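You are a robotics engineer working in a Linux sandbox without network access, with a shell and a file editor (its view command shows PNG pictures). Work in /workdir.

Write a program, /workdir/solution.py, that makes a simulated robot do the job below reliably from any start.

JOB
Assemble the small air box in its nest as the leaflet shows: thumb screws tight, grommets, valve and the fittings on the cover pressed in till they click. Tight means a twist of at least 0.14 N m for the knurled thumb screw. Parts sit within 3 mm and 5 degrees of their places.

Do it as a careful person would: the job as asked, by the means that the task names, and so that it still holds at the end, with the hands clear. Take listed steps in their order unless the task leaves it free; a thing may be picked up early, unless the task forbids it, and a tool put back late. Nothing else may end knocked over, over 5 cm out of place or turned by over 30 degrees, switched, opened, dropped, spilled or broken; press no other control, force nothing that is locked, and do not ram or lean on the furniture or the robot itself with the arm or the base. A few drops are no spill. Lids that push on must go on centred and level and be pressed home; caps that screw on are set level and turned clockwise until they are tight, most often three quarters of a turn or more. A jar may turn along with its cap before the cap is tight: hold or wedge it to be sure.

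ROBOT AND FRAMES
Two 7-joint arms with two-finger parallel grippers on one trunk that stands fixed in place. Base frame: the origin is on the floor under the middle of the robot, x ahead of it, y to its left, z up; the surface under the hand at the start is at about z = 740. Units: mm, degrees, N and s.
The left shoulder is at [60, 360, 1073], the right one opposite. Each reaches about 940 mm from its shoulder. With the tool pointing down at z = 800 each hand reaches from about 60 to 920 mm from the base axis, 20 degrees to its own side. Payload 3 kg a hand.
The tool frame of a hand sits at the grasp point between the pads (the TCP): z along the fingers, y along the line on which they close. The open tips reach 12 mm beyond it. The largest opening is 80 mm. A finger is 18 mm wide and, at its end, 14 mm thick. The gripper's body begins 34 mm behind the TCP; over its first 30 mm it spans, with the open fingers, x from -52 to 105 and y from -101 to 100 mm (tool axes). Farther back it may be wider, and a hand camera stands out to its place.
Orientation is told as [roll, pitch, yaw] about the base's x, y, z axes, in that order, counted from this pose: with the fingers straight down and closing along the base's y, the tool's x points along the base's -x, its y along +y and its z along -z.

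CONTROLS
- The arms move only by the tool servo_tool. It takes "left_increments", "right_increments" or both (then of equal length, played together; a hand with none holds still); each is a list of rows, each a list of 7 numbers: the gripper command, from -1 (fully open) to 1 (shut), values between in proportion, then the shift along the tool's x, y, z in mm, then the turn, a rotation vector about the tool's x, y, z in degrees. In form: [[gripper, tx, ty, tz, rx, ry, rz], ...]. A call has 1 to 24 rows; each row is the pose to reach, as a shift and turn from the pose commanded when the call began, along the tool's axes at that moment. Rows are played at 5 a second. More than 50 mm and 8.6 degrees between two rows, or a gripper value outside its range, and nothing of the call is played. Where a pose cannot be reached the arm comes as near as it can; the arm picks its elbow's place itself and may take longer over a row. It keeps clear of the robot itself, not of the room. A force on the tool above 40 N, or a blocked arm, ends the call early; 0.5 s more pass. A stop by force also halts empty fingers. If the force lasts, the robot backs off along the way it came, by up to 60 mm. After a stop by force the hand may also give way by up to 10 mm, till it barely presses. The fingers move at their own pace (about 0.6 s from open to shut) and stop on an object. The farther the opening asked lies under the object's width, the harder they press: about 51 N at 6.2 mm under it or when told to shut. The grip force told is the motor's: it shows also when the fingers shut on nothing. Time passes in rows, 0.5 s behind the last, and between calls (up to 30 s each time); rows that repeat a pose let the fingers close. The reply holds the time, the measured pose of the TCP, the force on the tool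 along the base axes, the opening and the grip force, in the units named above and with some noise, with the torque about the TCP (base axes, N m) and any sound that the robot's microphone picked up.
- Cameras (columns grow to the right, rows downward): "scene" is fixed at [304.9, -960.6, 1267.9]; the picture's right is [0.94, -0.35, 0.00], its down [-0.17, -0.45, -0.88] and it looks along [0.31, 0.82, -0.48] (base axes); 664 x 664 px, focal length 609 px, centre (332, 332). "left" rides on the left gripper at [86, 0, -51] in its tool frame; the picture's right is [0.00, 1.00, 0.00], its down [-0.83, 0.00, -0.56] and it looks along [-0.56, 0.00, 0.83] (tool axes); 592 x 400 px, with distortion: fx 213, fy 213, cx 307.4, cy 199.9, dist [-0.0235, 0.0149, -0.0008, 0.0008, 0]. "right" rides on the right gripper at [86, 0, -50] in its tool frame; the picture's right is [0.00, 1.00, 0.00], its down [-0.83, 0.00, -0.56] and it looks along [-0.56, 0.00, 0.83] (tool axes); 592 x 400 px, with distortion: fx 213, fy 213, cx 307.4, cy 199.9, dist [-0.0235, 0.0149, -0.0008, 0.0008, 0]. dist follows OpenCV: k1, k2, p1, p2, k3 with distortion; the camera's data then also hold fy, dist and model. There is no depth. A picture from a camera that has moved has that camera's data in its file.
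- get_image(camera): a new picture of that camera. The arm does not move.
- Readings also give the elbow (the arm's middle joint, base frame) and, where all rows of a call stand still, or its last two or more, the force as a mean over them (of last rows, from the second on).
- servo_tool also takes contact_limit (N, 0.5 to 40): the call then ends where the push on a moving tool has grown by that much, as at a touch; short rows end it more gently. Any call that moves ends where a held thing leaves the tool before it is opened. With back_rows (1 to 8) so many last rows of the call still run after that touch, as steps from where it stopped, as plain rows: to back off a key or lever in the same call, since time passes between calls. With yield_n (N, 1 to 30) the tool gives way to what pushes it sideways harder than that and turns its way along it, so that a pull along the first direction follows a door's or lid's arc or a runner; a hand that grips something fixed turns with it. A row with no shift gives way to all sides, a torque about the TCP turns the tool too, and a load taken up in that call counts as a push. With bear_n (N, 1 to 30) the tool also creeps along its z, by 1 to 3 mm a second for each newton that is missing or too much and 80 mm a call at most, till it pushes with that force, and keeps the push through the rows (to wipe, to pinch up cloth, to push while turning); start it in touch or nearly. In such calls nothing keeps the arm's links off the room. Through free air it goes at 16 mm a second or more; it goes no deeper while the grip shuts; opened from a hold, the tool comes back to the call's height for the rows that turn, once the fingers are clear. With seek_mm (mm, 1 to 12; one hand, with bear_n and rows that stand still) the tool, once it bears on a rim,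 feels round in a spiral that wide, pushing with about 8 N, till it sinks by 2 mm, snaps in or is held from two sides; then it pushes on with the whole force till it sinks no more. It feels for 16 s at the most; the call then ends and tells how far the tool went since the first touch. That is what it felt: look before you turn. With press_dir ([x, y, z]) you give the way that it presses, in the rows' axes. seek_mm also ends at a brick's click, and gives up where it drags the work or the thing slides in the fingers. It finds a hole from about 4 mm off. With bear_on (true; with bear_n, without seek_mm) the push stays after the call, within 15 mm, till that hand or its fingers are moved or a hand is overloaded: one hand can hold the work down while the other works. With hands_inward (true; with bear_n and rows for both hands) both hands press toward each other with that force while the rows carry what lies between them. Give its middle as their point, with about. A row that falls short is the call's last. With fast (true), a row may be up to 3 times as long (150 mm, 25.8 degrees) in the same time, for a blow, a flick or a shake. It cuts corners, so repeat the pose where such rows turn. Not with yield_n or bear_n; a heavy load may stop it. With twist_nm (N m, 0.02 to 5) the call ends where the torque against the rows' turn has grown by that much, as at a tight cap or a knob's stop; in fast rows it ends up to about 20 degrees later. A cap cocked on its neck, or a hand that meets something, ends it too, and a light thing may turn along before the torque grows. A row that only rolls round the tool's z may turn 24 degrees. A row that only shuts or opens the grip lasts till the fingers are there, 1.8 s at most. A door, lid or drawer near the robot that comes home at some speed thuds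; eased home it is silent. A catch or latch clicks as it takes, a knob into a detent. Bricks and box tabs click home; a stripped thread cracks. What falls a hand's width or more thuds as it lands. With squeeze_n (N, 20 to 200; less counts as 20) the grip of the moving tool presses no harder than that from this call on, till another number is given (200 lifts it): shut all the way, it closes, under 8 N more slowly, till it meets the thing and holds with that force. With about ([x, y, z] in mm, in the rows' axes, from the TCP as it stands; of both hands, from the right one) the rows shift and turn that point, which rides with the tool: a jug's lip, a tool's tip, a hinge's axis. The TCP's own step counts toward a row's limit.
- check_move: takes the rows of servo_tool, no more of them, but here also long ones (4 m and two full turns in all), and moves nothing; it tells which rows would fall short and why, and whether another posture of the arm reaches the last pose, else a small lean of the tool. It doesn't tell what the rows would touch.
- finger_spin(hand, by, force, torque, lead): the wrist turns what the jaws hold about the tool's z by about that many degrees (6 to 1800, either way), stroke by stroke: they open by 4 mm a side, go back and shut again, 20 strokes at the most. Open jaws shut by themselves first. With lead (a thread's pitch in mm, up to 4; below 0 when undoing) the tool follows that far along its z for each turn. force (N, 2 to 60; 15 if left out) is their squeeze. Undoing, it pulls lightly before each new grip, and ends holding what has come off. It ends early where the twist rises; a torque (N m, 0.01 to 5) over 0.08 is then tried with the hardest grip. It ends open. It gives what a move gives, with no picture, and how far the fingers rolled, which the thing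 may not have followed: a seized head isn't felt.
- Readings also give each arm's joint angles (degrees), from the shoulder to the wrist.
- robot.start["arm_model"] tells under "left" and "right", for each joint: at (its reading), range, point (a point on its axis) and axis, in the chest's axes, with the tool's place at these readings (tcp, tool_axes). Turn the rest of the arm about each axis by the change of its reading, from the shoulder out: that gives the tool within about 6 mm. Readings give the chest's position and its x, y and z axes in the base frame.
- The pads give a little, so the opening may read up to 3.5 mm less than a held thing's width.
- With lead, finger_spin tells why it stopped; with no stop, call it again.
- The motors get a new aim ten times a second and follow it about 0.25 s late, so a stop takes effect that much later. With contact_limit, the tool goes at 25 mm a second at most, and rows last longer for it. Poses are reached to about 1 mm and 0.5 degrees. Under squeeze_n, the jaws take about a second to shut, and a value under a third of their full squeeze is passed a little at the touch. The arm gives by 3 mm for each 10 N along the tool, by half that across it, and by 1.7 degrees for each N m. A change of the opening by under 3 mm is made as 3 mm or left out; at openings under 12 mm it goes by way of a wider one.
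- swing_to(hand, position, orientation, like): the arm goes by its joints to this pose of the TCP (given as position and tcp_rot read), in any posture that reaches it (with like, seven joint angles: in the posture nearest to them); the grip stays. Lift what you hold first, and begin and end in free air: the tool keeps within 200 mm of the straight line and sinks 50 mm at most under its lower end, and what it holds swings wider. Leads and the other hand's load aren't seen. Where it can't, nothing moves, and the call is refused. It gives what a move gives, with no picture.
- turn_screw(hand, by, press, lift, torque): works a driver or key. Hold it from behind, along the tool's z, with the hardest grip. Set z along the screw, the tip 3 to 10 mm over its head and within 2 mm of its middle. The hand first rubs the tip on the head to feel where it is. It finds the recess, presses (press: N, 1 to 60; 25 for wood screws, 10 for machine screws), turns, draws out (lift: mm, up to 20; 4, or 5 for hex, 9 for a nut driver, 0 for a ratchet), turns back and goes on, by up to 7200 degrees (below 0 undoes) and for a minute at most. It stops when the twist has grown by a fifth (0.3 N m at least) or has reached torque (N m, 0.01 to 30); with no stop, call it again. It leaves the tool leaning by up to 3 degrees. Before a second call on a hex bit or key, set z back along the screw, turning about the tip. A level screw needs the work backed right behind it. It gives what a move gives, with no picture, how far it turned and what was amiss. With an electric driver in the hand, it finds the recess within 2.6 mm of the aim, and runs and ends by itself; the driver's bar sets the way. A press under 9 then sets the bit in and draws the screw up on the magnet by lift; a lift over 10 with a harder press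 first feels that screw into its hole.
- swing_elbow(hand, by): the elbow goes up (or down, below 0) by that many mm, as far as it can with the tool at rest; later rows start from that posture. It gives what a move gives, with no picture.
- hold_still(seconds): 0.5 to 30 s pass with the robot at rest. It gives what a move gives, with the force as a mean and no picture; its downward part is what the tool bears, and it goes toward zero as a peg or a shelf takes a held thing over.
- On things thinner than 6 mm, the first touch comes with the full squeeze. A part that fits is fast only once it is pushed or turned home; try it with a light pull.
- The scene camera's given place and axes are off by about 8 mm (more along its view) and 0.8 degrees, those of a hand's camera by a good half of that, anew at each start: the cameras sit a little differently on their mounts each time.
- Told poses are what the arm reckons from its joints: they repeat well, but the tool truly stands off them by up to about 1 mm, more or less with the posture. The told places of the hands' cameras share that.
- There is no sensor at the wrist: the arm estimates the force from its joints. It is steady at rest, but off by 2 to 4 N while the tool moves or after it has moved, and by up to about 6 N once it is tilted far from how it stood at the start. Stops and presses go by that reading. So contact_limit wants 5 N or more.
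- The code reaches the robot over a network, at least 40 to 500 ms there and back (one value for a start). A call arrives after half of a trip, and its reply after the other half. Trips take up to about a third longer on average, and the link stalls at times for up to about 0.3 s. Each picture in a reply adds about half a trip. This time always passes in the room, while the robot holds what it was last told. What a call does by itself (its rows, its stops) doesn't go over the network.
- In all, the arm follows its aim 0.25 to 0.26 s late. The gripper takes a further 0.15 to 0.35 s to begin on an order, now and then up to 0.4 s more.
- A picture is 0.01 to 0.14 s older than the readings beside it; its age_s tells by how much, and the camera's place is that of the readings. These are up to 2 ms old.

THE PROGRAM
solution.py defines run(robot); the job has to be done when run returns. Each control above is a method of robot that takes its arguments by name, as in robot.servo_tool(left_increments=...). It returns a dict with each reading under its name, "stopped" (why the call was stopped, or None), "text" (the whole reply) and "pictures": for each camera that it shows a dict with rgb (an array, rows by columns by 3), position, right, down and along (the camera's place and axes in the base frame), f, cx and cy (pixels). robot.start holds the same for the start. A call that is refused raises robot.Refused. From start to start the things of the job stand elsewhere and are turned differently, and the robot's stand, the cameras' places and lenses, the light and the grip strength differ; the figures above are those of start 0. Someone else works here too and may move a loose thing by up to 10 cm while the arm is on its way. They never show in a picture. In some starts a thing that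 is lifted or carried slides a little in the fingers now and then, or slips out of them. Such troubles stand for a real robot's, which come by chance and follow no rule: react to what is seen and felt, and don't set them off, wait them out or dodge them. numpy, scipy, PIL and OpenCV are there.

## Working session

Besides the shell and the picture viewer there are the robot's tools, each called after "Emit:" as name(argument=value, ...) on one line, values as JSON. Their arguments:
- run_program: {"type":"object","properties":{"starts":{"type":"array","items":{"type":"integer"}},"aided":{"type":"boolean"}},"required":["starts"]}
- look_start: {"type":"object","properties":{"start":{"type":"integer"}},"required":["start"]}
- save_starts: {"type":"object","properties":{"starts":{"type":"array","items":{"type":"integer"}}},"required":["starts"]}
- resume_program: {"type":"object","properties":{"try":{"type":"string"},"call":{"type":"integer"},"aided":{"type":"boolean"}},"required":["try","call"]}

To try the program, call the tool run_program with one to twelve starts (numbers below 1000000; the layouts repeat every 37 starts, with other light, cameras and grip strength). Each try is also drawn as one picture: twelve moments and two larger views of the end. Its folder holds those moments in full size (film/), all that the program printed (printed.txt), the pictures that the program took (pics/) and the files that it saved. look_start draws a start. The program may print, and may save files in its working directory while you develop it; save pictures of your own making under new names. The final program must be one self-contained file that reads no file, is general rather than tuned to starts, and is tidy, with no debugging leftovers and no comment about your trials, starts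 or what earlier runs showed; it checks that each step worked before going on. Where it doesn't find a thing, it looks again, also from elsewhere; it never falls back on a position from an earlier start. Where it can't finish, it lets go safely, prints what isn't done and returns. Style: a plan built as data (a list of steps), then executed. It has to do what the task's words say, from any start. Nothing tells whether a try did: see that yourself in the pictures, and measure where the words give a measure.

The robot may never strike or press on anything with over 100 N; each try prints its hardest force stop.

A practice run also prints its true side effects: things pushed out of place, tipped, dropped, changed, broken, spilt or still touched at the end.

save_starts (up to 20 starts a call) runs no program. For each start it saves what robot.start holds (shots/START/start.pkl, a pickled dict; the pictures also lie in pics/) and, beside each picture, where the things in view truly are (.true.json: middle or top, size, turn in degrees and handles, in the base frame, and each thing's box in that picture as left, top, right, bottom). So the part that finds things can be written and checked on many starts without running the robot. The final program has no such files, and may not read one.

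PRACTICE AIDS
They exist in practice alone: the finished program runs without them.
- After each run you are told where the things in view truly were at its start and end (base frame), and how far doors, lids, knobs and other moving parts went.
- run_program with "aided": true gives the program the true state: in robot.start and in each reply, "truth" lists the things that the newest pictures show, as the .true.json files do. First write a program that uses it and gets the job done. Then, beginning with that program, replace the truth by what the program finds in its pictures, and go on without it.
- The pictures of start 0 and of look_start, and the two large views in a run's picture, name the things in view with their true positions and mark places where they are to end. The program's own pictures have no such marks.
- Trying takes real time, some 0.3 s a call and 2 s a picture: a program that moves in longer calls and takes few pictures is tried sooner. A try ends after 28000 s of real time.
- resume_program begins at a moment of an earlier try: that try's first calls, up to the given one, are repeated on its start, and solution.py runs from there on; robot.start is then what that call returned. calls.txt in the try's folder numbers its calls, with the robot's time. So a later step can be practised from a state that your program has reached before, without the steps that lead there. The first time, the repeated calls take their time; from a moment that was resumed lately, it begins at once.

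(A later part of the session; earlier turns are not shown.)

```bash
cd /workdir && cp -r src src_c9 && cat src/70_job.py
```

```text
# -------------------------------------------------------------------- the job

@dataclass(frozen=True, eq=False)
class Seat:
    """Where a part goes, in the frame of its base. Heights count from there."""
    kind: str
    base: str
    pose: np.ndarray
    entry: float            # the height at which the part meets the rim of its place
    let_go: float           # the height at which the jaws may open
    push: float = 0         # the force with which it is pushed home
    rest: float = 0         # for parts that click in: the height at which they lie before that


def ring(radius, *angles):
    return [radius * turn(Z, a + b) @ X for a in angles for b in (0, 180)]


# The offsets from its aim at which a part is tried in its place, in rounds with a new look before each.
PECKS = ([0 * X] + ring(1.1, 0, 60, 120), [0 * X] + ring(1.9, 30, 90, 150), ring(0.7, 90) + ring(2.2, 0, 60, 120))


class Job(Bench):
    """Picks parts up and fits them."""

    def __init__(self, robot, wanted):
        super().__init__(robot, wanted)
        self.sore, self.filled, self.done, self.random = [], {}, set(), np.random.default_rng(0)

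    def seated(self, seat, above=0.0):
        return Thing(seat.kind, SHAPES[seat.kind], raised(self.the(seat.base).pose @ seat.pose, above))

    def table_sites(self, kind, arms, choice=None, as_it_is=None):
        """Sites on the bare table where a part can be set down."""
        (x, y), relief = self.the("housing").pose[:2, 3], self.relief()
        return [site(thing, arms, relief, self.sore, choice, HANDLING[kind].rights, price)
                for spot in free_spots(kind, self.arms, relief, (x - 240, x + 100, y - 450, y + 450), 2)
                for thing, price in resting(kind, spot, as_it_is)]

    def stops(self, kind):
        """Pairs of sites for setting a part down and taking it up again: on the table, or in a free hole of the trays."""
        relief = self.relief()
        stops = [(down, site(down.thing, self.arms, relief, self.sore)) for down in self.table_sites(kind, self.arms)]
        for hole, yaw in itertools.product(HANDLING[kind].holes, range(0, 360, 30)):
            seat = Seat(kind, "trays", flat(*hole, yaw), 8, 2)
            thing = self.seated(seat)
            if relief.at(thing.middle, 26) < thing.pose[2, 3] + seat.entry + 2:
                stop = site(thing, self.arms, relief, self.sore)
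                stop.seat = seat
                stops.append((stop, stop))
        return stops

    def way(self, thing, seat, toll=2.0):
        """The moves that take a part to its seat. Without a seat, or from a tight spot, the one that takes it into the open."""
        relief = self.relief()
        start = [site(thing, self.arms, relief, self.sore)]
        ends = [site(self.seated(seat, seat.let_go), self.arms, relief, self.sore)] if seat else self.table_sites(thing.kind, self.arms)
        way = cheapest_way(start, ends)
        if seat and not (way and way[0].price < 3 + toll):
            way = cheapest_way(start, ends, self.stops(thing.kind), toll)
        effort = way[0].effort if way else np.inf
        if effort > 5.5 and not HANDLING[thing.kind].large:
            tight = pinch(thing, self.arms, self.relief(thing), self.sore, self.random)
            if tight.prices.min() + 2.5 < effort:
                return cheapest_way([tight], self.table_sites(thing.kind, self.arms, tight.grasps, thing.pose[:3, :3])) or way
        return way

    def choose(self, seat):
        """The part that is easiest to take to a seat, and an arm for it."""
        relief = self.relief()
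        end = site(self.seated(seat, seat.let_go), self.arms, relief)
        moves = [Move(site(thing, self.arms, relief, self.sore), end) for thing in self.loose(seat.kind)]
        move = min(moves, key=lambda m: min(m.price, m.start.prices.min() + 6, 99) - 3 * m.start.thing.score)
        return move.start.thing, self.arms[move.arm] if move.price < np.inf else self.nearer_arm(move.start.thing.middle)

    def find(self, seat):
        """The part for a seat, seen from close by. One in doubt is taken only if the whole bench shows no better."""
        for _ in range(2):
            for _ in itertools.chain([None], self.search(seat.kind)):
                while self.loose(seat.kind):
                    thing, arm = self.choose(seat)
                    if self.examine(arm, thing):
                        return thing
            self.refuted.clear()
            self.obscure.add(seat.kind)
        raise Setback(f"no {seat.kind} is to be seen")

    def grip(self, arm, kind, width):
        """Closes the jaws on a part. False if they don't meet it at about that width."""
        handling = HANDLING[kind]
        arm.jaws(handling.squash * width, squeeze_n=handling.squeeze)
        return arm.grip_force > 3.5 and arm.opening < width + 2.5 and (handling.squash or arm.opening > width - 4.5)

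    def take(self, move):
        """Grips a part and lifts it."""
        arm, thing = self.arms[move.arm], move.start.thing
        self.travel(arm, raised(move.take, 35), move.opening)
        seen = fit(thing, [arm.look()], self.beside(thing), (5, 3, 2, 1.5), SLIDING, thing)
        if seen.score < 0.15:
            raise Setback(f"the {thing.kind} has moved")
        tool = shifted(move.take, 0.75 * (seen.middle - thing.middle))
        self.sore.append(tool)
        arm.settle(raised(tool, 28))
        if arm.feel(tool) > 2:
            raise Setback(f"the hand met something on its way to the {thing.kind}")
        as_planned = self.grip(arm, thing.kind, move.width)
        if not (as_planned or move.start.pinched and arm.opening > 3 and arm.grip_force > 3.5):
            arm.jaws(move.opening)
            raise Setback(f"the jaws did not close on the {thing.kind} as planned")
        self.things.remove(thing)
        arm.held = thing.at(shifted(inverse(move.grasp), (tool - arm.pose)[2, 3] * arm.pose[2, :3]))
        arm.width, arm.gripped = move.width if as_planned else arm.opening + 1, arm.opening
        arm.heard -= {"snap", "click"}
        arm.move(raised(arm.pose, 35), speed=70)
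        self.check_load(arm, arm.look())
        self.sore.pop()
        return arm

    def check_load(self, arm, view):
        """Measures how the held part lies between the jaws."""
        held = arm.held
        slides = [held.pose] + [shifted(held.pose, d * way) for d in (-3, 3, 7) for way in (Z, -arm.pose[2, :3])] \
            + [twisted(held.pose, turn(Y, a), 7 * Z) for a in (-14, 14)]
        squashes = [1] + [(arm.opening + 1) / arm.width] * bool(8 < arm.opening < arm.width - 2.5)
        fits = [fit(held.at(T), [view.from_tool(squash)], (), (4, 3, 2, 1.5), IN_JAWS, held.at(T))
                for T in slides for squash in squashes]
        best = max(fits, key=lambda t: t.score * (1.2 if t in fits[:len(squashes)] else 1))
        empty = arm.grip_force < 2 or arm.opening < arm.gripped - 3
        if best.score > (0.4 if empty else 0.2):
            arm.held = best
        elif empty or arm.gripped < 3:
            raise Setback(f"the {held.kind} is not in the hand")

    def grasp(self, arm):
        """The grasp that a hand has, as the only choice."""
        return inverse(arm.held.pose)[None], np.array([arm.width]), np.zeros(1)

    def release(self, arm, opening):
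        thing, arm.held = arm.held.at(arm.pose @ arm.held.pose), None
        self.things.append(thing)
        arm.jaws(opening)
        arm.move(raised(arm.pose, 25), speed=70)
        return thing

    def set_down(self, arm, end=None):
        """Sets the held part on the table: at a planned site if that will do, else at the easiest."""
        kind, choice = arm.held.kind, self.grasp(arm)
        sites = [site(end.thing, [arm], self.relief(), self.sore, choice, HANDLING[kind].rights)] if end else []
        if not sites or sites[0].prices.min() > 8:
            sites += self.table_sites(kind, [arm], choice, (arm.pose @ arm.held.pose)[:3, :3])
        best = min(sites, key=lambda s: s.prices.min(), default=None)
        if not best or best.prices.min() == np.inf:
            raise Setback(f"there is no place for the {kind}")
        self.travel(arm, raised(best.tools[0, 0], 14))
        arm.feel(raised(best.tools[0, 0], -2))
        return self.release(arm, best.openings[0, 0])

    def insert(self, arm, seat, base=None):
        """Puts the held part into its place and lets it go. The base is looked at from there, unless it is given."""
        known, hover, hidden = self.the(seat.base), seat.entry + 14, bool(base)
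        target = site(self.seated(seat, seat.let_go), [arm], self.relief(), self.sore, choice=self.grasp(arm))
        if target.prices.min() == np.inf:
            raise Setback(f"the {seat.kind} can't be fitted with this grasp")
        base, home = base or known, inverse(known.pose) @ raised(target.tools[0, 0], -seat.let_go) @ arm.held.pose
        shallow = seat.rest > seat.entry - 4        # its height doesn't tell whether it is in: that has to be felt for

        def tool(above, aside=0 * X):
            return shifted(base.pose @ home @ inverse(arm.held.pose), above * Z + turn(Z, heading(target.tools[0, 0])) @ aside)

        def high():
            return arm.pose[2, 3] - tool(0)[2, 3]

        self.travel(arm, tool(hover))
        for pecks in PECKS:
            for _ in range(3):
                view = arm.look()
                self.check_load(arm, view)
                base = base if hidden else self.sighted(known, [view])
                miss = gap(arm.pose, tool(hover))
                arm.settle(tool(hover))
                if miss[0] < 1.5 and miss[1] < 2:
                    break
            for aside in [0 * X] if shallow else pecks:
                arm.settle(tool(high(), aside))
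                arm.feel(tool(seat.let_go - 1.5, aside))
                if shallow and high() > seat.let_go + 1.5:
                    arm.bear(20, 3, seek_mm=3)
                if high() < seat.let_go + 2 or shallow and "sank" in arm.trouble and high() < seat.entry + 1:
                    return self.release(arm, target.openings[0, 0])
                arm.move(raised(arm.pose, max(seat.entry + 3 - high(), 3)))
            arm.move(tool(hover), speed=70)
        self.sore.append(tool(seat.let_go))
        raise Setback(f"the {seat.kind} does not go in")

    def check_seat(self, arm, thing, seat):
        """Looks how a part lies on its base, and gives the pose that it should have."""
        views = self.look_round(arm, thing.skin[::len(thing.skin) // 30], (140, 180, 230), 3, self.relief(thing))
        base, seen = self.the(seat.base), fit(thing, views, self.beside(thing))
        if seen.score < 0.2:
            raise Setback(f"the {seat.kind} is not in its place")
        thing.pose, symmetry = base.pose @ inverse(self.sighted(base, views).pose) @ seen.pose, HANDLING[seat.kind].symmetry
        return min((self.seated(seat).pose @ flat(0, 0, 0, k * 360 / symmetry) for k in range(symmetry)),
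                   key=lambda pose: gap(pose, thing.pose)[1])

    def align(self, arm, thing, seat):
        """Checks a part that has just been let go. One that nothing guides is gripped again and shifted till it lies true."""
        tool, opening = raised(arm.pose, -25), arm.opening
        for last in (seat.kind not in ("filter", "cover"), False, False, True):
            goal = self.check_seat(arm, thing, seat)
            distance, turned = gap(thing.pose, goal)
            fault = np.linalg.norm((place(goal, thing.shape.skin) - thing.skin)[:, :2], axis=1).max()
            if last or fault < 0.8 or distance > 4 or tilt(thing.pose) > 1.2:
                break
            self.travel(arm, raised(tool, 25), opening)
            arm.settle(raised(tool, 25))
            if arm.feel(tool) > 2 or not self.grip(arm, thing.kind, arm.width):
                arm.jaws(opening)
                raise Setback(f"the {thing.kind} could not be gripped again")
            tool = shifted(twisted(arm.pose, turn(Z, heading(goal) - heading(thing.pose)), thing.pose[:3, 3]),
                           (goal - thing.pose)[:3, 3] * (1, 1, 0))
            arm.move(raised(arm.pose, 1.5))
            arm.settle(raised(tool, 1.5))
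            arm.settle(tool)
            arm.jaws(opening)
            arm.move(raised(tool, 25), speed=70)
        if distance > 2 or turned > (1.5 if thing.shape.radius > 50 else 4):
            raise Setback(f"the {seat.kind} lies {distance:.1f} mm and {turned:.1f} degrees off its place")

    def set_aside(self, thing):
        if self.examine(self.nearer_arm(thing.middle), thing):
            self.carry(thing, None)

    def clear_off(self, thing):
        """Sets aside what lies on a large part."""
        outline = cv2.convexHull(thing.skin[:, :2].astype("f4"))
        for rider in (t for t in self.loose() if t.kind in SMALL):
            if max(cv2.pointPolygonTest(outline, tuple(p[:2]), True) for p in rider.skin[::5]) > 1:
                self.set_aside(rider)

    def make_room(self, thing):
        """Sets aside the nearest loose thing that may be in the way of the hand."""
        def distance(other):
            return np.linalg.norm(other.skin - thing.middle, axis=1).min()

        for other in sorted((t for t in self.loose() if t is not thing and distance(t) < 110), key=distance):
            if self.way(other, None):
                return self.set_aside(other)

    def carry(self, thing, seat):
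        """Takes a part to its seat, by way of the table if one grasp won't do. Gives the arm and the part."""
        for toll in range(2, 14, 2):
            way = self.way(thing, seat, toll)
            if not way:
                if seat:
                    self.make_room(thing)
                raise Setback(f"there was no way to grip the {thing.kind}")
            arm, end = self.arms[way[0].arm], way[0].end
            if seat and len(way) == 1 and not way[0].start.pinched:
                base = None
                if seat.kind in LARGE:      # it will hide its base, so that is looked at first
                    self.travel(arm, raised(way[0].give, 60), 80)
                    base = self.sighted(self.the(seat.base), [arm.look()])
                return arm, self.insert(self.take(way[0]), seat, base)
            thing = self.insert(self.take(way[0]), end.seat) if end.seat else self.set_down(self.take(way[0]), end)
            if not self.examine(self.arms[way[len(way) > 1].arm], thing) and seat:
                raise Setback(f"the {thing.kind} is not where it was set down")
            if not seat:
                return arm, thing
        raise Setback(f"the {thing.kind} does not come to lie as needed")

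    def fit_part(self, seat):
        """Finds a part and puts it in its place."""
        thing = self.find(seat)
        if thing.kind in LARGE:
            self.clear_off(thing)
        arm, thing = self.carry(thing, seat)
        if not seat.push and seat.kind != "screw":
            self.align(arm, thing, seat)
        self.fitted.append(thing)
        self.filled[seat] = thing, arm

    def unfit(self, seat, why):
        """Takes note that a part is not in its place after all."""
        self.fitted.remove(self.filled.pop(seat)[0])
        self.done -= {step for step in self.done if seat in step}
        return Setback(why)

    def upright(self, arm, point, opening, *without):
        """The best pose with the tool straight down at a point."""
        tools, relief = frame(point, turn(Z, np.arange(0, 360, 15)) @ DOWN), self.relief(*without)
        postures, room = arm.chain.solve(np.concatenate([tools, [arm.pose]]))
        prices = relief.crowding(tools, BODY, BODY_GRADES) + relief.crowding(tools, finger_points(opening), FINGER_GRADES) \
            + abs(postures[:-1] - postures[-1]).max(1) / 300 + 5 * (1 - room[:-1] / 40).clip(0) ** 2
        return tools[np.argmin(prices)]

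    def press(self, seat):
        """Pushes a part home with the shut fingertips, harder and harder till it has clicked."""
        (thing, arm), home = self.filled[seat], self.seated(seat)
        top = place(home.pose, (0, 0, thing.shape.skin[:, 2].max()))
        if self.relief(thing).at(top) > top[2]:     # it has since been built over
            return
        tool = self.upright(arm, top + TIP * Z, 0, thing)
        self.travel(arm, raised(tool, seat.entry + 5), 0)
        high = arm.feel(raised(tool, -4)) - 4
        if -3 < high < seat.rest + 3:
            arm.bear(seat.push, 8)
            for pace in (1, 2.5, 4.5) if seat.rest else ():
                if not arm.clicked or arm.pose[2, 3] - tool[2, 3] > 3:
                    arm.bear(15)
                    arm.play([raised(arm.pose, -depth) for depth in np.arange(pace, 16, pace)])
                    arm.bear(8)
            high = arm.pose[2, 3] - tool[2, 3]
        arm.move(raised(tool, 25), speed=70)
        if abs(high) > (3.5 if seat.rest and arm.clicked else 2.4):
            raise self.unfit(seat, f"the {seat.kind} does not sit as deep as it should")
        thing.pose = home.pose

    def over_screw(self, seat):
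        """Brings the open jaws round the head of a screw."""
        (screw, arm), cover = self.filled[seat], self.the("cover")
        head = inverse(cover.pose) @ self.upright(arm, place(screw.pose, (0, 0, 43.5)), 32, screw)
        self.travel(arm, raised(cover.pose @ head, 30), 32)
        head = self.sighted(cover, [arm.look()]).pose @ head
        arm.settle(raised(head, 18))
        if arm.feel(head) > 3:
            raise Setback("the hand met something on its way to a screw")
        return arm

    def run_down(self, seat):
        """Spins a screw in till it bears on the cover."""
        screw = self.filled[seat][0]
        screw.pose = self.seated(seat).pose
        arm = self.over_screw(seat)
        if not self.grip(arm, "screw", 21.3):
            arm.jaws(32)
            raise self.unfit(seat, "a screw does not stand in its hole")
        arm.jaws(32)
        for _ in range(4):
            arm.read(arm.robot.finger_spin(hand=arm.side, by=1800, force=15, torque=0.18, lead=0.8))
            if "twist" in arm.trouble:
                break
        else:
            raise Setback("a screw does not draw tight")
        arm.jaws(32)
        screw.pose = self.seated(seat, -5.5).pose

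    def tighten(self, seat):
        """Gives a screw a last turn with the hardest grip."""
        arm = self.over_screw(seat)
        for _ in range(6):
            start = arm.pose
            arm.jaws(0, squeeze_n=200)
            arm.play([start @ flat(0, 0, 0, a) for a in range(3, 46, 3)], twist_nm=0.3)
            tight = bool(arm.trouble)
            if tight:
                arm.play([arm.pose @ flat(0, 0, 0, a) for a in range(3, 19, 3)])
            arm.jaws(32)
            arm.move(start)
            if tight:
                return
        raise Setback("a screw does not get tight")

    def hands_clear(self):
        for arm in self.arms:
            self.park(arm)

    def recover(self):
        """After a setback: hands up, and what they hold back on the table."""
        for arm in self.arms:
            if arm.held:
                try:
                    arm.play(between(arm.pose, raised(arm.pose, 20), 14))
                    self.check_load(arm, arm.look())
                    self.set_down(arm)
                except Setback:
                    if arm.held:
                        self.last_seen[arm.held.kind], arm.held = place(arm.pose, arm.held.middle), None
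                        self.refuted.clear()
            if arm.pose[2, 3] < TABLE + 160:
                arm.play(between(arm.pose, raised(arm.pose, 30), 14))
```

```bash
cd /workdir && cat src/40_arm.py src/65_bench.py src/80_run.py
```

```text
# ---------------------------------------------------------------------- arms

class Chain:
    """An arm with its elbow up. A posture is the forearm's bearing and dip and the three angles of the wrist."""

    def __init__(self, start, side):
        model = start["arm_model"][side]
        points, axes, tcp = (np.array(model[key]) for key in ("point", "axis", "tcp"))
        self.shoulder = start["chest position"] + points[1] @ start["chest axes"]
        self.upper, self.fore = np.linalg.norm(points[3] - points[[1, 4]], axis=1)
        self.crank = np.degrees(np.arcsin(np.linalg.norm(np.cross(unit(points[4] - points[3]), axes[4]))))
        self.length, self.offset = abs((tcp - points[5]) @ axes[6]), np.linalg.norm(np.cross(tcp - points[5], axes[6]))
        self.rolls = np.sort(np.sign(axes[6] @ model["tool_axes"][2]) * np.array(model["range"][6]))

    def solve(self, poses):
        """The postures for tool poses, and about how many degrees each is from a limit (below 0: out of reach)."""
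        along = poses[:, :3, 2]
        hub = poses[:, :3, 3] - self.length * along - self.shoulder
        out = unit(hub * (1, 1, 0))
        for _ in range(10):
            wrist = hub - self.offset * out
            span, bearing = np.linalg.norm(wrist, axis=1), np.arctan2(wrist[:, 1], wrist[:, 0])
            corner = np.arccos(np.clip((span ** 2 + self.fore ** 2 - self.upper ** 2) / (2 * span * self.fore), -1, 1))
            dip = corner - np.arcsin(wrist[:, 2] / span) + np.radians(self.crank)
            forearm = np.c_[np.cos(dip) * np.cos(bearing), np.cos(dip) * np.sin(bearing), -np.sin(dip)]
            out = forearm + out * (self.offset * np.cos(dip) / np.hypot(wrist[:, 0], wrist[:, 1]))[:, None]
            out = unit(out - along * np.sum(out * along, 1, keepdims=True))
        bearing, dip, hinge = np.degrees(bearing), np.degrees(dip), np.cross(out, along)[:, None]
        before, after = (hinge @ turn(Z, bearing) @ turn(Y, 90 + dip))[:, 0], (hinge @ poses[:, :3, :3])[:, 0]
        twist, bend, roll = np.degrees([np.arctan2(-before[:, 0], before[:, 1]),
                                        np.arctan2(np.sum(forearm * out, 1), np.sum(forearm * along, 1)),
                                        np.arctan2(after[:, 0], after[:, 1])])
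        roll = (roll - self.rolls.mean() + 180) % 360 + self.rolls.mean() - 180
        room = np.min([roll - self.rolls[0] - 3, self.rolls[1] - 3 - roll, 130 - abs(twist), bend - abs(twist) / 9, 160 - bend,
                       (self.upper + self.fore - 2 - span) / 2, (span - 220) / 2,
                       (np.sign(self.shoulder[1]) * poses[:, 1, 3] + 300) / 4,
                       90 - 30 * np.linalg.norm(hub - self.offset * out - wrist, axis=1)], axis=0)
        return np.c_[bearing, dip, twist, bend, roll], room

    def sweep(self, A, B):
        """Poses from A (left out) to B along the straight way, with the wrist's joints turning evenly."""
        a, b = self.solve(np.array([A, B]))[0]
        for count in itertools.count(int(gap(A, B)[0] / 45) + 1):
            t = np.linspace(0, 1, count + 1)[:, None]
            bearing, dip, twist, bend, roll = (a + (b - a) * t).T
            R = turn(Z, bearing) @ turn(Y, 90 + dip) @ turn(Z, twist) @ turn(Y, bend) @ turn(Z, roll)
            if np.linalg.norm(rotvec(R[1:] @ np.swapaxes(R[:-1], 1, 2)), axis=1).max() < 8 and abs(b - a).max() < 10 * count:
                return list(frame(A[:3, 3] + (B[:3, 3] - A[:3, 3]) * t, R)[1:])


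def between(A, B, mm=45.0, degrees=8.0):
    """Poses from A (left out) to B along the straight way."""
    distance, turned = gap(A, B)
    t = np.linspace(0, 1, int(np.ceil(max(distance / mm, turned / degrees, 1))) + 1)[1:, None]
    way = Rotation.from_rotvec(rotvec(A[:3, :3].T @ B[:3, :3]) * t, degrees=True).as_matrix()
    return list(frame(A[:3, 3] + (B[:3, 3] - A[:3, 3]) * t, A[:3, :3] @ way))


class Setback(Exception):
    """Something did not go as planned."""


class Arm:
    """An arm and its hand. What the hand holds is a thing whose pose is in the tool frame."""

    def __init__(self, robot, side):
        self.robot, self.side, self.chain = robot, side, Chain(robot.start, side)
        self.rig, self.heard = Rig(), set()
        self.held, self.width, self.gripped = None, 0.0, 0.0     # also how wide it is there, and the opening that held it
        self.home = frame((360, np.sign(self.chain.shoulder[1]) * 470, 1010), DOWN)
        self.read(robot.start)
        self.asked, self.first_joints = self.opening, self.joints

    @property
    def pose(self):
        return shifted(self.told, self.rig.offset)

    @property
    def clicked(self):
        return bool(self.heard & {"snap", "click"})

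    def read(self, reply):
        rpy = Rotation.from_euler("xyz", reply[self.side + "_tcp_rot"], degrees=True)
        self.told = frame(reply[self.side + "_position"], rpy.as_matrix() @ DOWN)
        self.opening, self.grip_force, self.torque, self.elbow, self.joints = (
            reply[self.side + key] for key in ("_gripper_width", "_finger_force", "_ft_torque", "_elbow", "_joint angles"))
        self.trouble = reply.get("stopped") or next((key for key in reply if "out of reach" in key), "")
        self.heard |= {word for word in ("snap", "click", "pop") if word in str(reply.get("heard"))}
        self.reply = reply

    def rows(self, poses):
        steps = inverse(self.pose) @ np.array(poses)
        rows = np.c_[np.full(len(steps), 1 - self.asked / 40), steps[:, :3, 3], rotvec(steps[:, :3, :3])]
        return {self.side + "_increments": rows.tolist()}

    def play(self, poses, opening=None, **options):
        """Runs through the poses. False if the arm was stopped or fell short."""
        self.asked = self.asked if opening is None else float(np.clip(opening, 0, 80))
        for first in range(0, len(poses), 24):
            self.read(self.robot.servo_tool(**self.rows(poses[first:first + 24]), **options))
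            if self.trouble:
                return False
        return True

    def follow(self, poses, opening=None):
        """Runs through poses in free air and comes to rest at the last."""
        if not self.play(poses + poses[-1:], opening):
            raise Setback(f"the {self.side} arm stopped: {self.trouble}")

    def move(self, pose, opening=None, speed=150.0):
        self.follow(between(self.pose, pose, speed / 5), opening)

    def settle(self, pose):
        """Goes to a pose close by and takes out what the move leaves over."""
        for _ in range(3):
            if gap(self.pose, pose)[0] > 0.3:
                self.move(pose)

    def feel(self, pose):
        """Goes slowly to a pose below, or till the hand touches something. Tells by how much it stays too high."""
        self.play(between(self.pose, pose, 2.2) + [pose], contact_limit=6)
        return self.pose[2, 3] - pose[2, 3]

    def bear(self, force, rows=6, **options):
        """Pushes straight down with a force."""
        self.play([self.pose] * rows, bear_n=force, press_dir=(-self.pose[2, :3]).tolist(), **options)

    def raise_elbow(self):
        """The elbow strays sideways over many moves. This brings it back up, with the tool at rest."""
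        aside = turn(Z, self.chain.solve(self.pose[None])[0][0, 0]) @ Y
        for _ in range(2):
            if abs((self.elbow - self.chain.shoulder) @ aside) > 45:
                self.read(self.robot.swing_elbow(hand=self.side, by=300))

    def unwind(self):
        """At home: takes the arm back to the kind of posture that it began with."""
        self.read(self.robot.swing_to(hand=self.side, position=self.home[:3, 3].tolist(), orientation=[0, 0, 0],
                                      like=self.first_joints))

    def jaws(self, opening, **options):
        self.play([self.pose], opening, **options)

    def look(self):
        picture = self.robot.get_image(camera=self.side)["pictures"][self.side]
        return View(picture, self.rig, self.told, self.opening)

# ------------------------------------------------------------------ the bench

OPTICS = np.array([(0, 1, 0), (-0.83, 0, -0.56), (-0.56, 0, 0.83)])     # a hand camera's right, down and along
SIGHT = turn(Y, -20) @ Z        # the middle of what it sees beyond the fingers
HAND = np.vstack([BODY[::3], finger_points(80)[::9], finger_points(12)[::9]])
HEADROOM = 66                   # hands and loads travel this far over the table at least, clear of anything not yet seen
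FIXED = ("housing", "trays", *SCENERY)


def viewpoint(eye, yaw, lean):
    R = turn(Z, yaw) @ turn(Y, lean) @ DOWN
    return frame(eye - R @ CAMERA, R)


def around(point, reach):
    """The part of the bench within reach of a point."""
    return (max(point[0] - reach, BENCH[0]), min(point[0] + reach, BENCH[1]),
            max(point[1] - reach, BENCH[2]), min(point[1] + reach, BENCH[3]))


class Bench:
    """What is known of the things on the bench, and the means to get about among them and to look at them."""

    def __init__(self, robot, wanted):
        self.arms, self.wanted = [Arm(robot, side) for side in ("left", "right")], wanted
        self.things, self.fitted, self.refuted, self.last_seen = [], [], [], {}
        self.obscure = set()        # kinds of which the whole bench has shown no clear one

    def the(self, kind):
        return next(t for t in self.things if t.kind == kind)

    def loose(self, kind=None):
        return [t for t in self.things if t.kind not in FIXED and t not in self.fitted and kind in (None, t.kind)]

    def missing(self, kind):
        return self.wanted[kind] - sum(t.kind == kind for t in self.things)

    def beside(self, thing):
        return [t for t in self.things if t is not thing and np.linalg.norm(t.middle - thing.middle) < t.shape.radius + thing.shape.radius + 50]

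    def relief(self, *without):
        return Relief(t for t in self.things if t not in without)

    def nearer_arm(self, point):
        return self.arms[int(point[1] < self.the("housing").pose[1, 3])]

    @staticmethod
    def clear(poses, points, relief):
        lowest = np.min(poses[:, 2, :3] @ points.T, 1) + poses[:, 2, 3]
        return (relief.spare(poses, points, 24) > 12) & (lowest > TABLE + HEADROOM)

    def go(self, arm, goal, opening=None):
        """Up, across at the lowest safe height, and down."""
        points, relief = np.vstack([HAND, arm.held.skin[::5]]) if arm.held else HAND, self.relief()
        detour = frame((450, (arm.pose[1, 3] + goal[1, 3]) / 2, 0), DOWN)
        for via, height in itertools.product(([], [detour]), np.arange(TABLE + HEADROOM, 1100, 15)):
            corners = [raised(T, max(height - T[2, 3], 0)) for T in (arm.pose, *via, goal)]
            across = corners[:1] + [T for pair in itertools.pairwise(corners) for T in arm.chain.sweep(*pair)]
            if self.clear(np.array(across), points, relief).all() and arm.chain.solve(np.array(across))[1][1:].min() > -1:
                if corners[0][2, 3] > arm.pose[2, 3]:
                    arm.move(corners[0])
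                arm.raise_elbow()
                arm.follow(across[1:] + (corners[-1:] + between(corners[-1], goal, 30) if height > goal[2, 3] else []), opening)
                return
        raise Setback(f"no way for the {arm.side} hand")

    def park(self, arm):
        if gap(arm.pose, arm.home)[0] > 20:
            self.go(arm, arm.home, 80)
            if abs(arm.joints[2]) > 45:
                arm.unwind()

    def travel(self, arm, goal, opening=None):
        """One arm works at a time: the other makes way first. An arm whose shoulder has wound up goes by way of home."""
        self.park(self.arms[arm is self.arms[0]])
        if abs(arm.joints[2]) > 110 and not arm.held:
            self.park(arm)
        self.go(arm, goal, opening)

    def look_round(self, arm, points, distances, count, relief):
        """So many pictures that show the points well and from different sides."""
        cells = np.unique(np.round((points - points.mean(0))[:, :2] / (0.45 * distances[0])), axis=0, return_inverse=True)[1].ravel()
        aims = np.array([points[cells == k].mean(0) for k in range(cells.max() + 1)])
        R = (turn(Z, np.arange(0, 360, 30))[:, None] @ turn(Y, np.array([-25, -8, 10])) @ DOWN).reshape(-1, 3, 3)
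        tools = np.concatenate([frame(aims[:, None] - R @ (CAMERA + d * SIGHT), R).reshape(-1, 4, 4) for d in distances])
        tools = tools[(arm.chain.solve(tools)[1] > 8) & self.clear(tools, HAND, self.relief())]
        postures, points = arm.chain.solve(np.concatenate([tools, [arm.pose]]))[0], points.astype("f4")
        rays = points - (tools[:, None, :3, :3] @ CAMERA + tools[:, None, :3, 3]).astype("f4")
        right, down, along = np.moveaxis(rays @ (tools[:, :3, :3] @ OPTICS.T).astype("f4"), -1, 0)
        shown = (abs(right) < 1.05 * along) & (down > -0.8 * along) & (down < 0.22 * along)
        for share in (0.03, 0.06, 0.1, 0.15, 0.21, 0.28, 0.4):
            shown &= relief.at(points - share * rays) < points[:, 2] - share * rays[..., 2]
        worth, rays = shown * np.minimum(distances[0] / np.linalg.norm(rays, axis=-1), 1) ** 2, unit(rays)
        gains, chosen = worth / (1 + abs(postures[:-1] - postures[-1]).max(1, keepdims=True) / 500).astype("f4"), []
        while len(chosen) < count and gains.any():
            chosen.append(np.argmax(gains.sum(1)))
            gains *= 1 - worth[chosen[-1]] * (0.3 + 0.7 * np.sum(rays * rays[chosen[-1]], -1).clip(0) ** 6)
            gains[chosen[-1]] = 0
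        views, here = [], -1
        while chosen:
            here = min(chosen, key=lambda c: max(gap(arm.pose, tools[c])[0] / 5, *abs(postures[c] - postures[here])))
            chosen.remove(here)
            with contextlib.suppress(Setback):
                self.travel(arm, tools[here], 80)
                views.append(arm.look())
        return views

    def look_over(self, box, distance, count, arms):
        """Pictures of a region, each arm taking the part on its side."""
        relief, points = self.relief(), lattice(box, [8], distance / 6).reshape(-1, 3).astype(float)
        points = points[Relief(t for t in self.things if t.kind in SCENERY).at(points, 10) == TABLE]
        points[:, 2] += relief.at(points)
        shares = [points[[len(arms) == 1 or self.nearer_arm(p) is arm for p in points]] for arm in arms]
        return [view for arm, share in zip(arms, shares) if len(share)
                for view in self.look_round(arm, share, (distance, 1.3 * distance), round(count * len(share) / len(points)), relief)]

    def survey(self):
        """Finds the nest, corrects the cameras on it, and finds the parts."""
        views = []
        for arm, ys in ((self.arms[1], (-140, 30)), (self.arms[0], (300, 120)), (self.arms[1], (-330, -60))):
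            for x, y in ((470, ys[0]), (600, ys[0]), (600, ys[1]), (470, ys[1])):
                self.travel(arm, viewpoint((x, y, TABLE + 220), 0, 15), 80)
                views.append(arm.look())
            station = find_station(views)
            if station[0].score > 0.2:
                break
        else:
            raise Setback("the housing is not to be seen")
        self.things = station + [Thing("room", SHAPES["room"], station[0].pose)] \
            + [Thing("leaflet", SHAPES["leaflet"], station[0].pose @ flat(x, 230, 0)) for x in (-28, 28)]
        x, y = station[0].pose[:2, 3]
        box = (x - 290, x + 380, y - 590, y + 500)
        views += self.look_over(box, 225, 40, self.arms[::-1])
        calibrate(station, [v for v in views if np.linalg.norm(station[1].skin[::9] - v.eye, axis=1).min() < 270
                            or np.linalg.norm(station[0].middle - v.eye) < 270])
        self.the("room").pose, leaflet = station[0].pose, find_leaflet(views, station[0].pose)
        if leaflet.score > LIKELY:      # or else all the space in which it may stand is kept clear of
            self.things[3:] = [leaflet]
        self.take_stock(views, box)

    def take_stock(self, views, box, first=None):
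        """Looks in pictures of a region for the parts that are missing."""
        for kind in (k for k in LARGE if k in self.wanted and self.missing(k)):
            thing = find_large(kind, views, self.things)
            if thing and thing.score > LIKELY:
                self.things.append(thing)
        wanted = {k: self.missing(k) for k in sorted(SMALL, key=lambda k: k != first)}
        self.things += find_small(wanted, views, self.things, box, self.refuted)

    def measured(self, thing, views):
        """A loose thing as new pictures show it."""
        others = self.beside(thing)
        views = nearest_views(thing, views, 5, others)
        if thing.kind in LARGE:
            return fit(thing, views, others, (9, 6, 4, 3, 2, 1.5))
        relief = self.relief(thing)
        again = judged(fit(thing, views, others), views, others, relief)
        return max(at_rest(again, views, others, relief), best_near(thing.kind, thing.skin.mean(0), views, others, relief),
                   key=lambda t: t.score)

    def forget(self, thing):
        self.things.remove(thing)
        self.last_seen[thing.kind] = thing.middle

    def examine(self, arm, thing):
        """Has a close look at a loose thing, and at what stands beside it. False if that doesn't bear it out."""
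        distances = np.array((150, 190, 240) if thing.shape.radius > 50 else (125, 155, 195, 250))
        seen, views, least = thing, [], LIKELY if thing.kind in self.obscure or thing.kind in LARGE else CLEAR
        for count, farther in ((3, 0), (4, 12)):
            views += self.look_round(arm, seen.skin[::len(seen.skin) // 30], distances + farther, count, self.relief(thing))
            seen = self.measured(thing, views)
            if not 0.27 < seen.score < 0.46:
                break
        for other in set(self.beside(thing)) & set(self.loose()):
            other.pose = self.sighted(other, views).pose
        if seen.score < least:
            self.forget(thing)
            self.refuted.append(thing)
            return False
        thing.pose, thing.score = seen.pose, seen.score
        return True

    def sighted(self, thing, views):
        """A thing whose pose is known well, as the hand sees it from where it is now."""
        seen = fit(thing, views, self.beside(thing), (4, 3, 2, 1.5), NEARLY, thing)
        return seen if seen.score > LIKELY and gap(seen.pose, thing.pose)[0] < 4 else thing

    def search(self, kind):
        """Looks for a part, first where one was last seen and then all over the bench. Pauses after each patch."""
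        origin = self.the("housing").middle
        last = self.last_seen.get(kind, origin)
        patches = [origin + (x, y, 0) for x in (-180, 40, 260) for y in range(-520, 521, 260)]
        for middle in [last] * (kind in self.last_seen) + sorted(patches, key=lambda p: np.linalg.norm(p - last)):
            box = around(middle, 150)
            views = self.look_over(box, 175, 8, [self.nearer_arm(middle)])
            for thing in (t for t in self.loose() if np.all(abs(t.middle - middle)[:2] < 140)):
                if self.measured(thing, views).score < (LIKELY if thing.kind in LARGE else CLEAR):
                    self.forget(thing)
            self.take_stock(views, box, kind)
            yield

# ------------------------------------------------------------------- the plan

def steps(seats, *actions):
    return [(action, seat) for seat in seats for action in actions]


GROMMETS = [Seat("grommet", "housing", flat(*ear, 17), entry=7.8, let_go=3, push=30, rest=1.5) for ear in EARS]
BUSHES = [Seat("bush", "housing", flat(*ear, 18.5), entry=16.9, let_go=7, push=25) for ear in EARS]
BAFFLE = Seat("baffle", "housing", flat(-18, 0, 11), entry=22.3, let_go=1)
VALVE = Seat("valve", "housing", flat(*VALVE_BOSS, 12), entry=7.3, let_go=1, push=30, rest=5.1)
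GRID = Seat("grid", "housing", flat(0, 0, 33.7), entry=28.3, let_go=1)
FILTER = Seat("filter", "housing", flat(0, 0, 44), entry=18, let_go=1)
COVER = Seat("cover", "housing", flat(0, 0, 63.1), entry=4.5, let_go=0.5)
SCREWS = [Seat("screw", "cover", flat(*LUGS[k], -0.6), entry=10.6, let_go=4.5) for k in (0, 3, 1, 2)]
FITTINGS = [Seat("bung", "cover", flat(*BUNG_BOSS, 24), entry=7.5, let_go=2, push=30, rest=5.6),
            Seat("elbow", "cover", flat(*ELBOW_BOSS, 24, 180), entry=7.5, let_go=2, push=30, rest=5.6),
            Seat("sensor", "cover", flat(*SENSOR_BOSS, 25.1, -90), entry=6.6, let_go=2, push=30, rest=4.5),
            Seat("straightener", "cover", flat(*TUBE, 43.9), entry=13.7, let_go=2, push=8),
            Seat("cap", "cover", flat(*TUBE, 48.1), entry=9.5, let_go=2, push=30, rest=1.3)]

PLAN = [
    (Job.survey,),
    *steps(GROMMETS + BUSHES, Job.fit_part, Job.press),
    *steps([BAFFLE], Job.fit_part),
    *steps([VALVE], Job.fit_part, Job.press),
    *steps([GRID, FILTER, COVER], Job.fit_part),
    *steps(SCREWS, Job.fit_part, Job.run_down),
    *steps(SCREWS, Job.tighten),
    *steps(FITTINGS, Job.fit_part, Job.press),
    (Job.hands_clear,),
]
ATTEMPTS = 10


def attempt(job, action, *seat):
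    """Carries out a step, or else recovers from the setback. After a pop, all that was pressed in is pressed again."""
    try:
        action(job, *seat)
        job.done.add((action, *seat))
    except (Setback, job.arms[0].robot.Refused) as setback:
        print(f"{action.__name__}: {setback}")
        job.recover()
    for arm in (arm for arm in job.arms if "pop" in arm.heard):
        arm.heard.remove("pop")
        job.done -= {step for step in job.done if Job.press in step}


def run(robot):
    job, tries = Job(robot, Counter(step[1].kind for step in PLAN if Job.fit_part in step)), Counter()
    while (to_do := [step for step in PLAN if step not in job.done]) and tries[to_do[0]] < ATTEMPTS:
        tries[to_do[0]] += 1
        attempt(job, *to_do[0])
    if to_do:
        attempt(job, Job.hands_clear)
        print("Not done:", ", ".join(" ".join([action.__name__] + [s.kind for s in seat]) for action, *seat in to_do[:-1]))
    else:
        print("The air box is assembled.")
```

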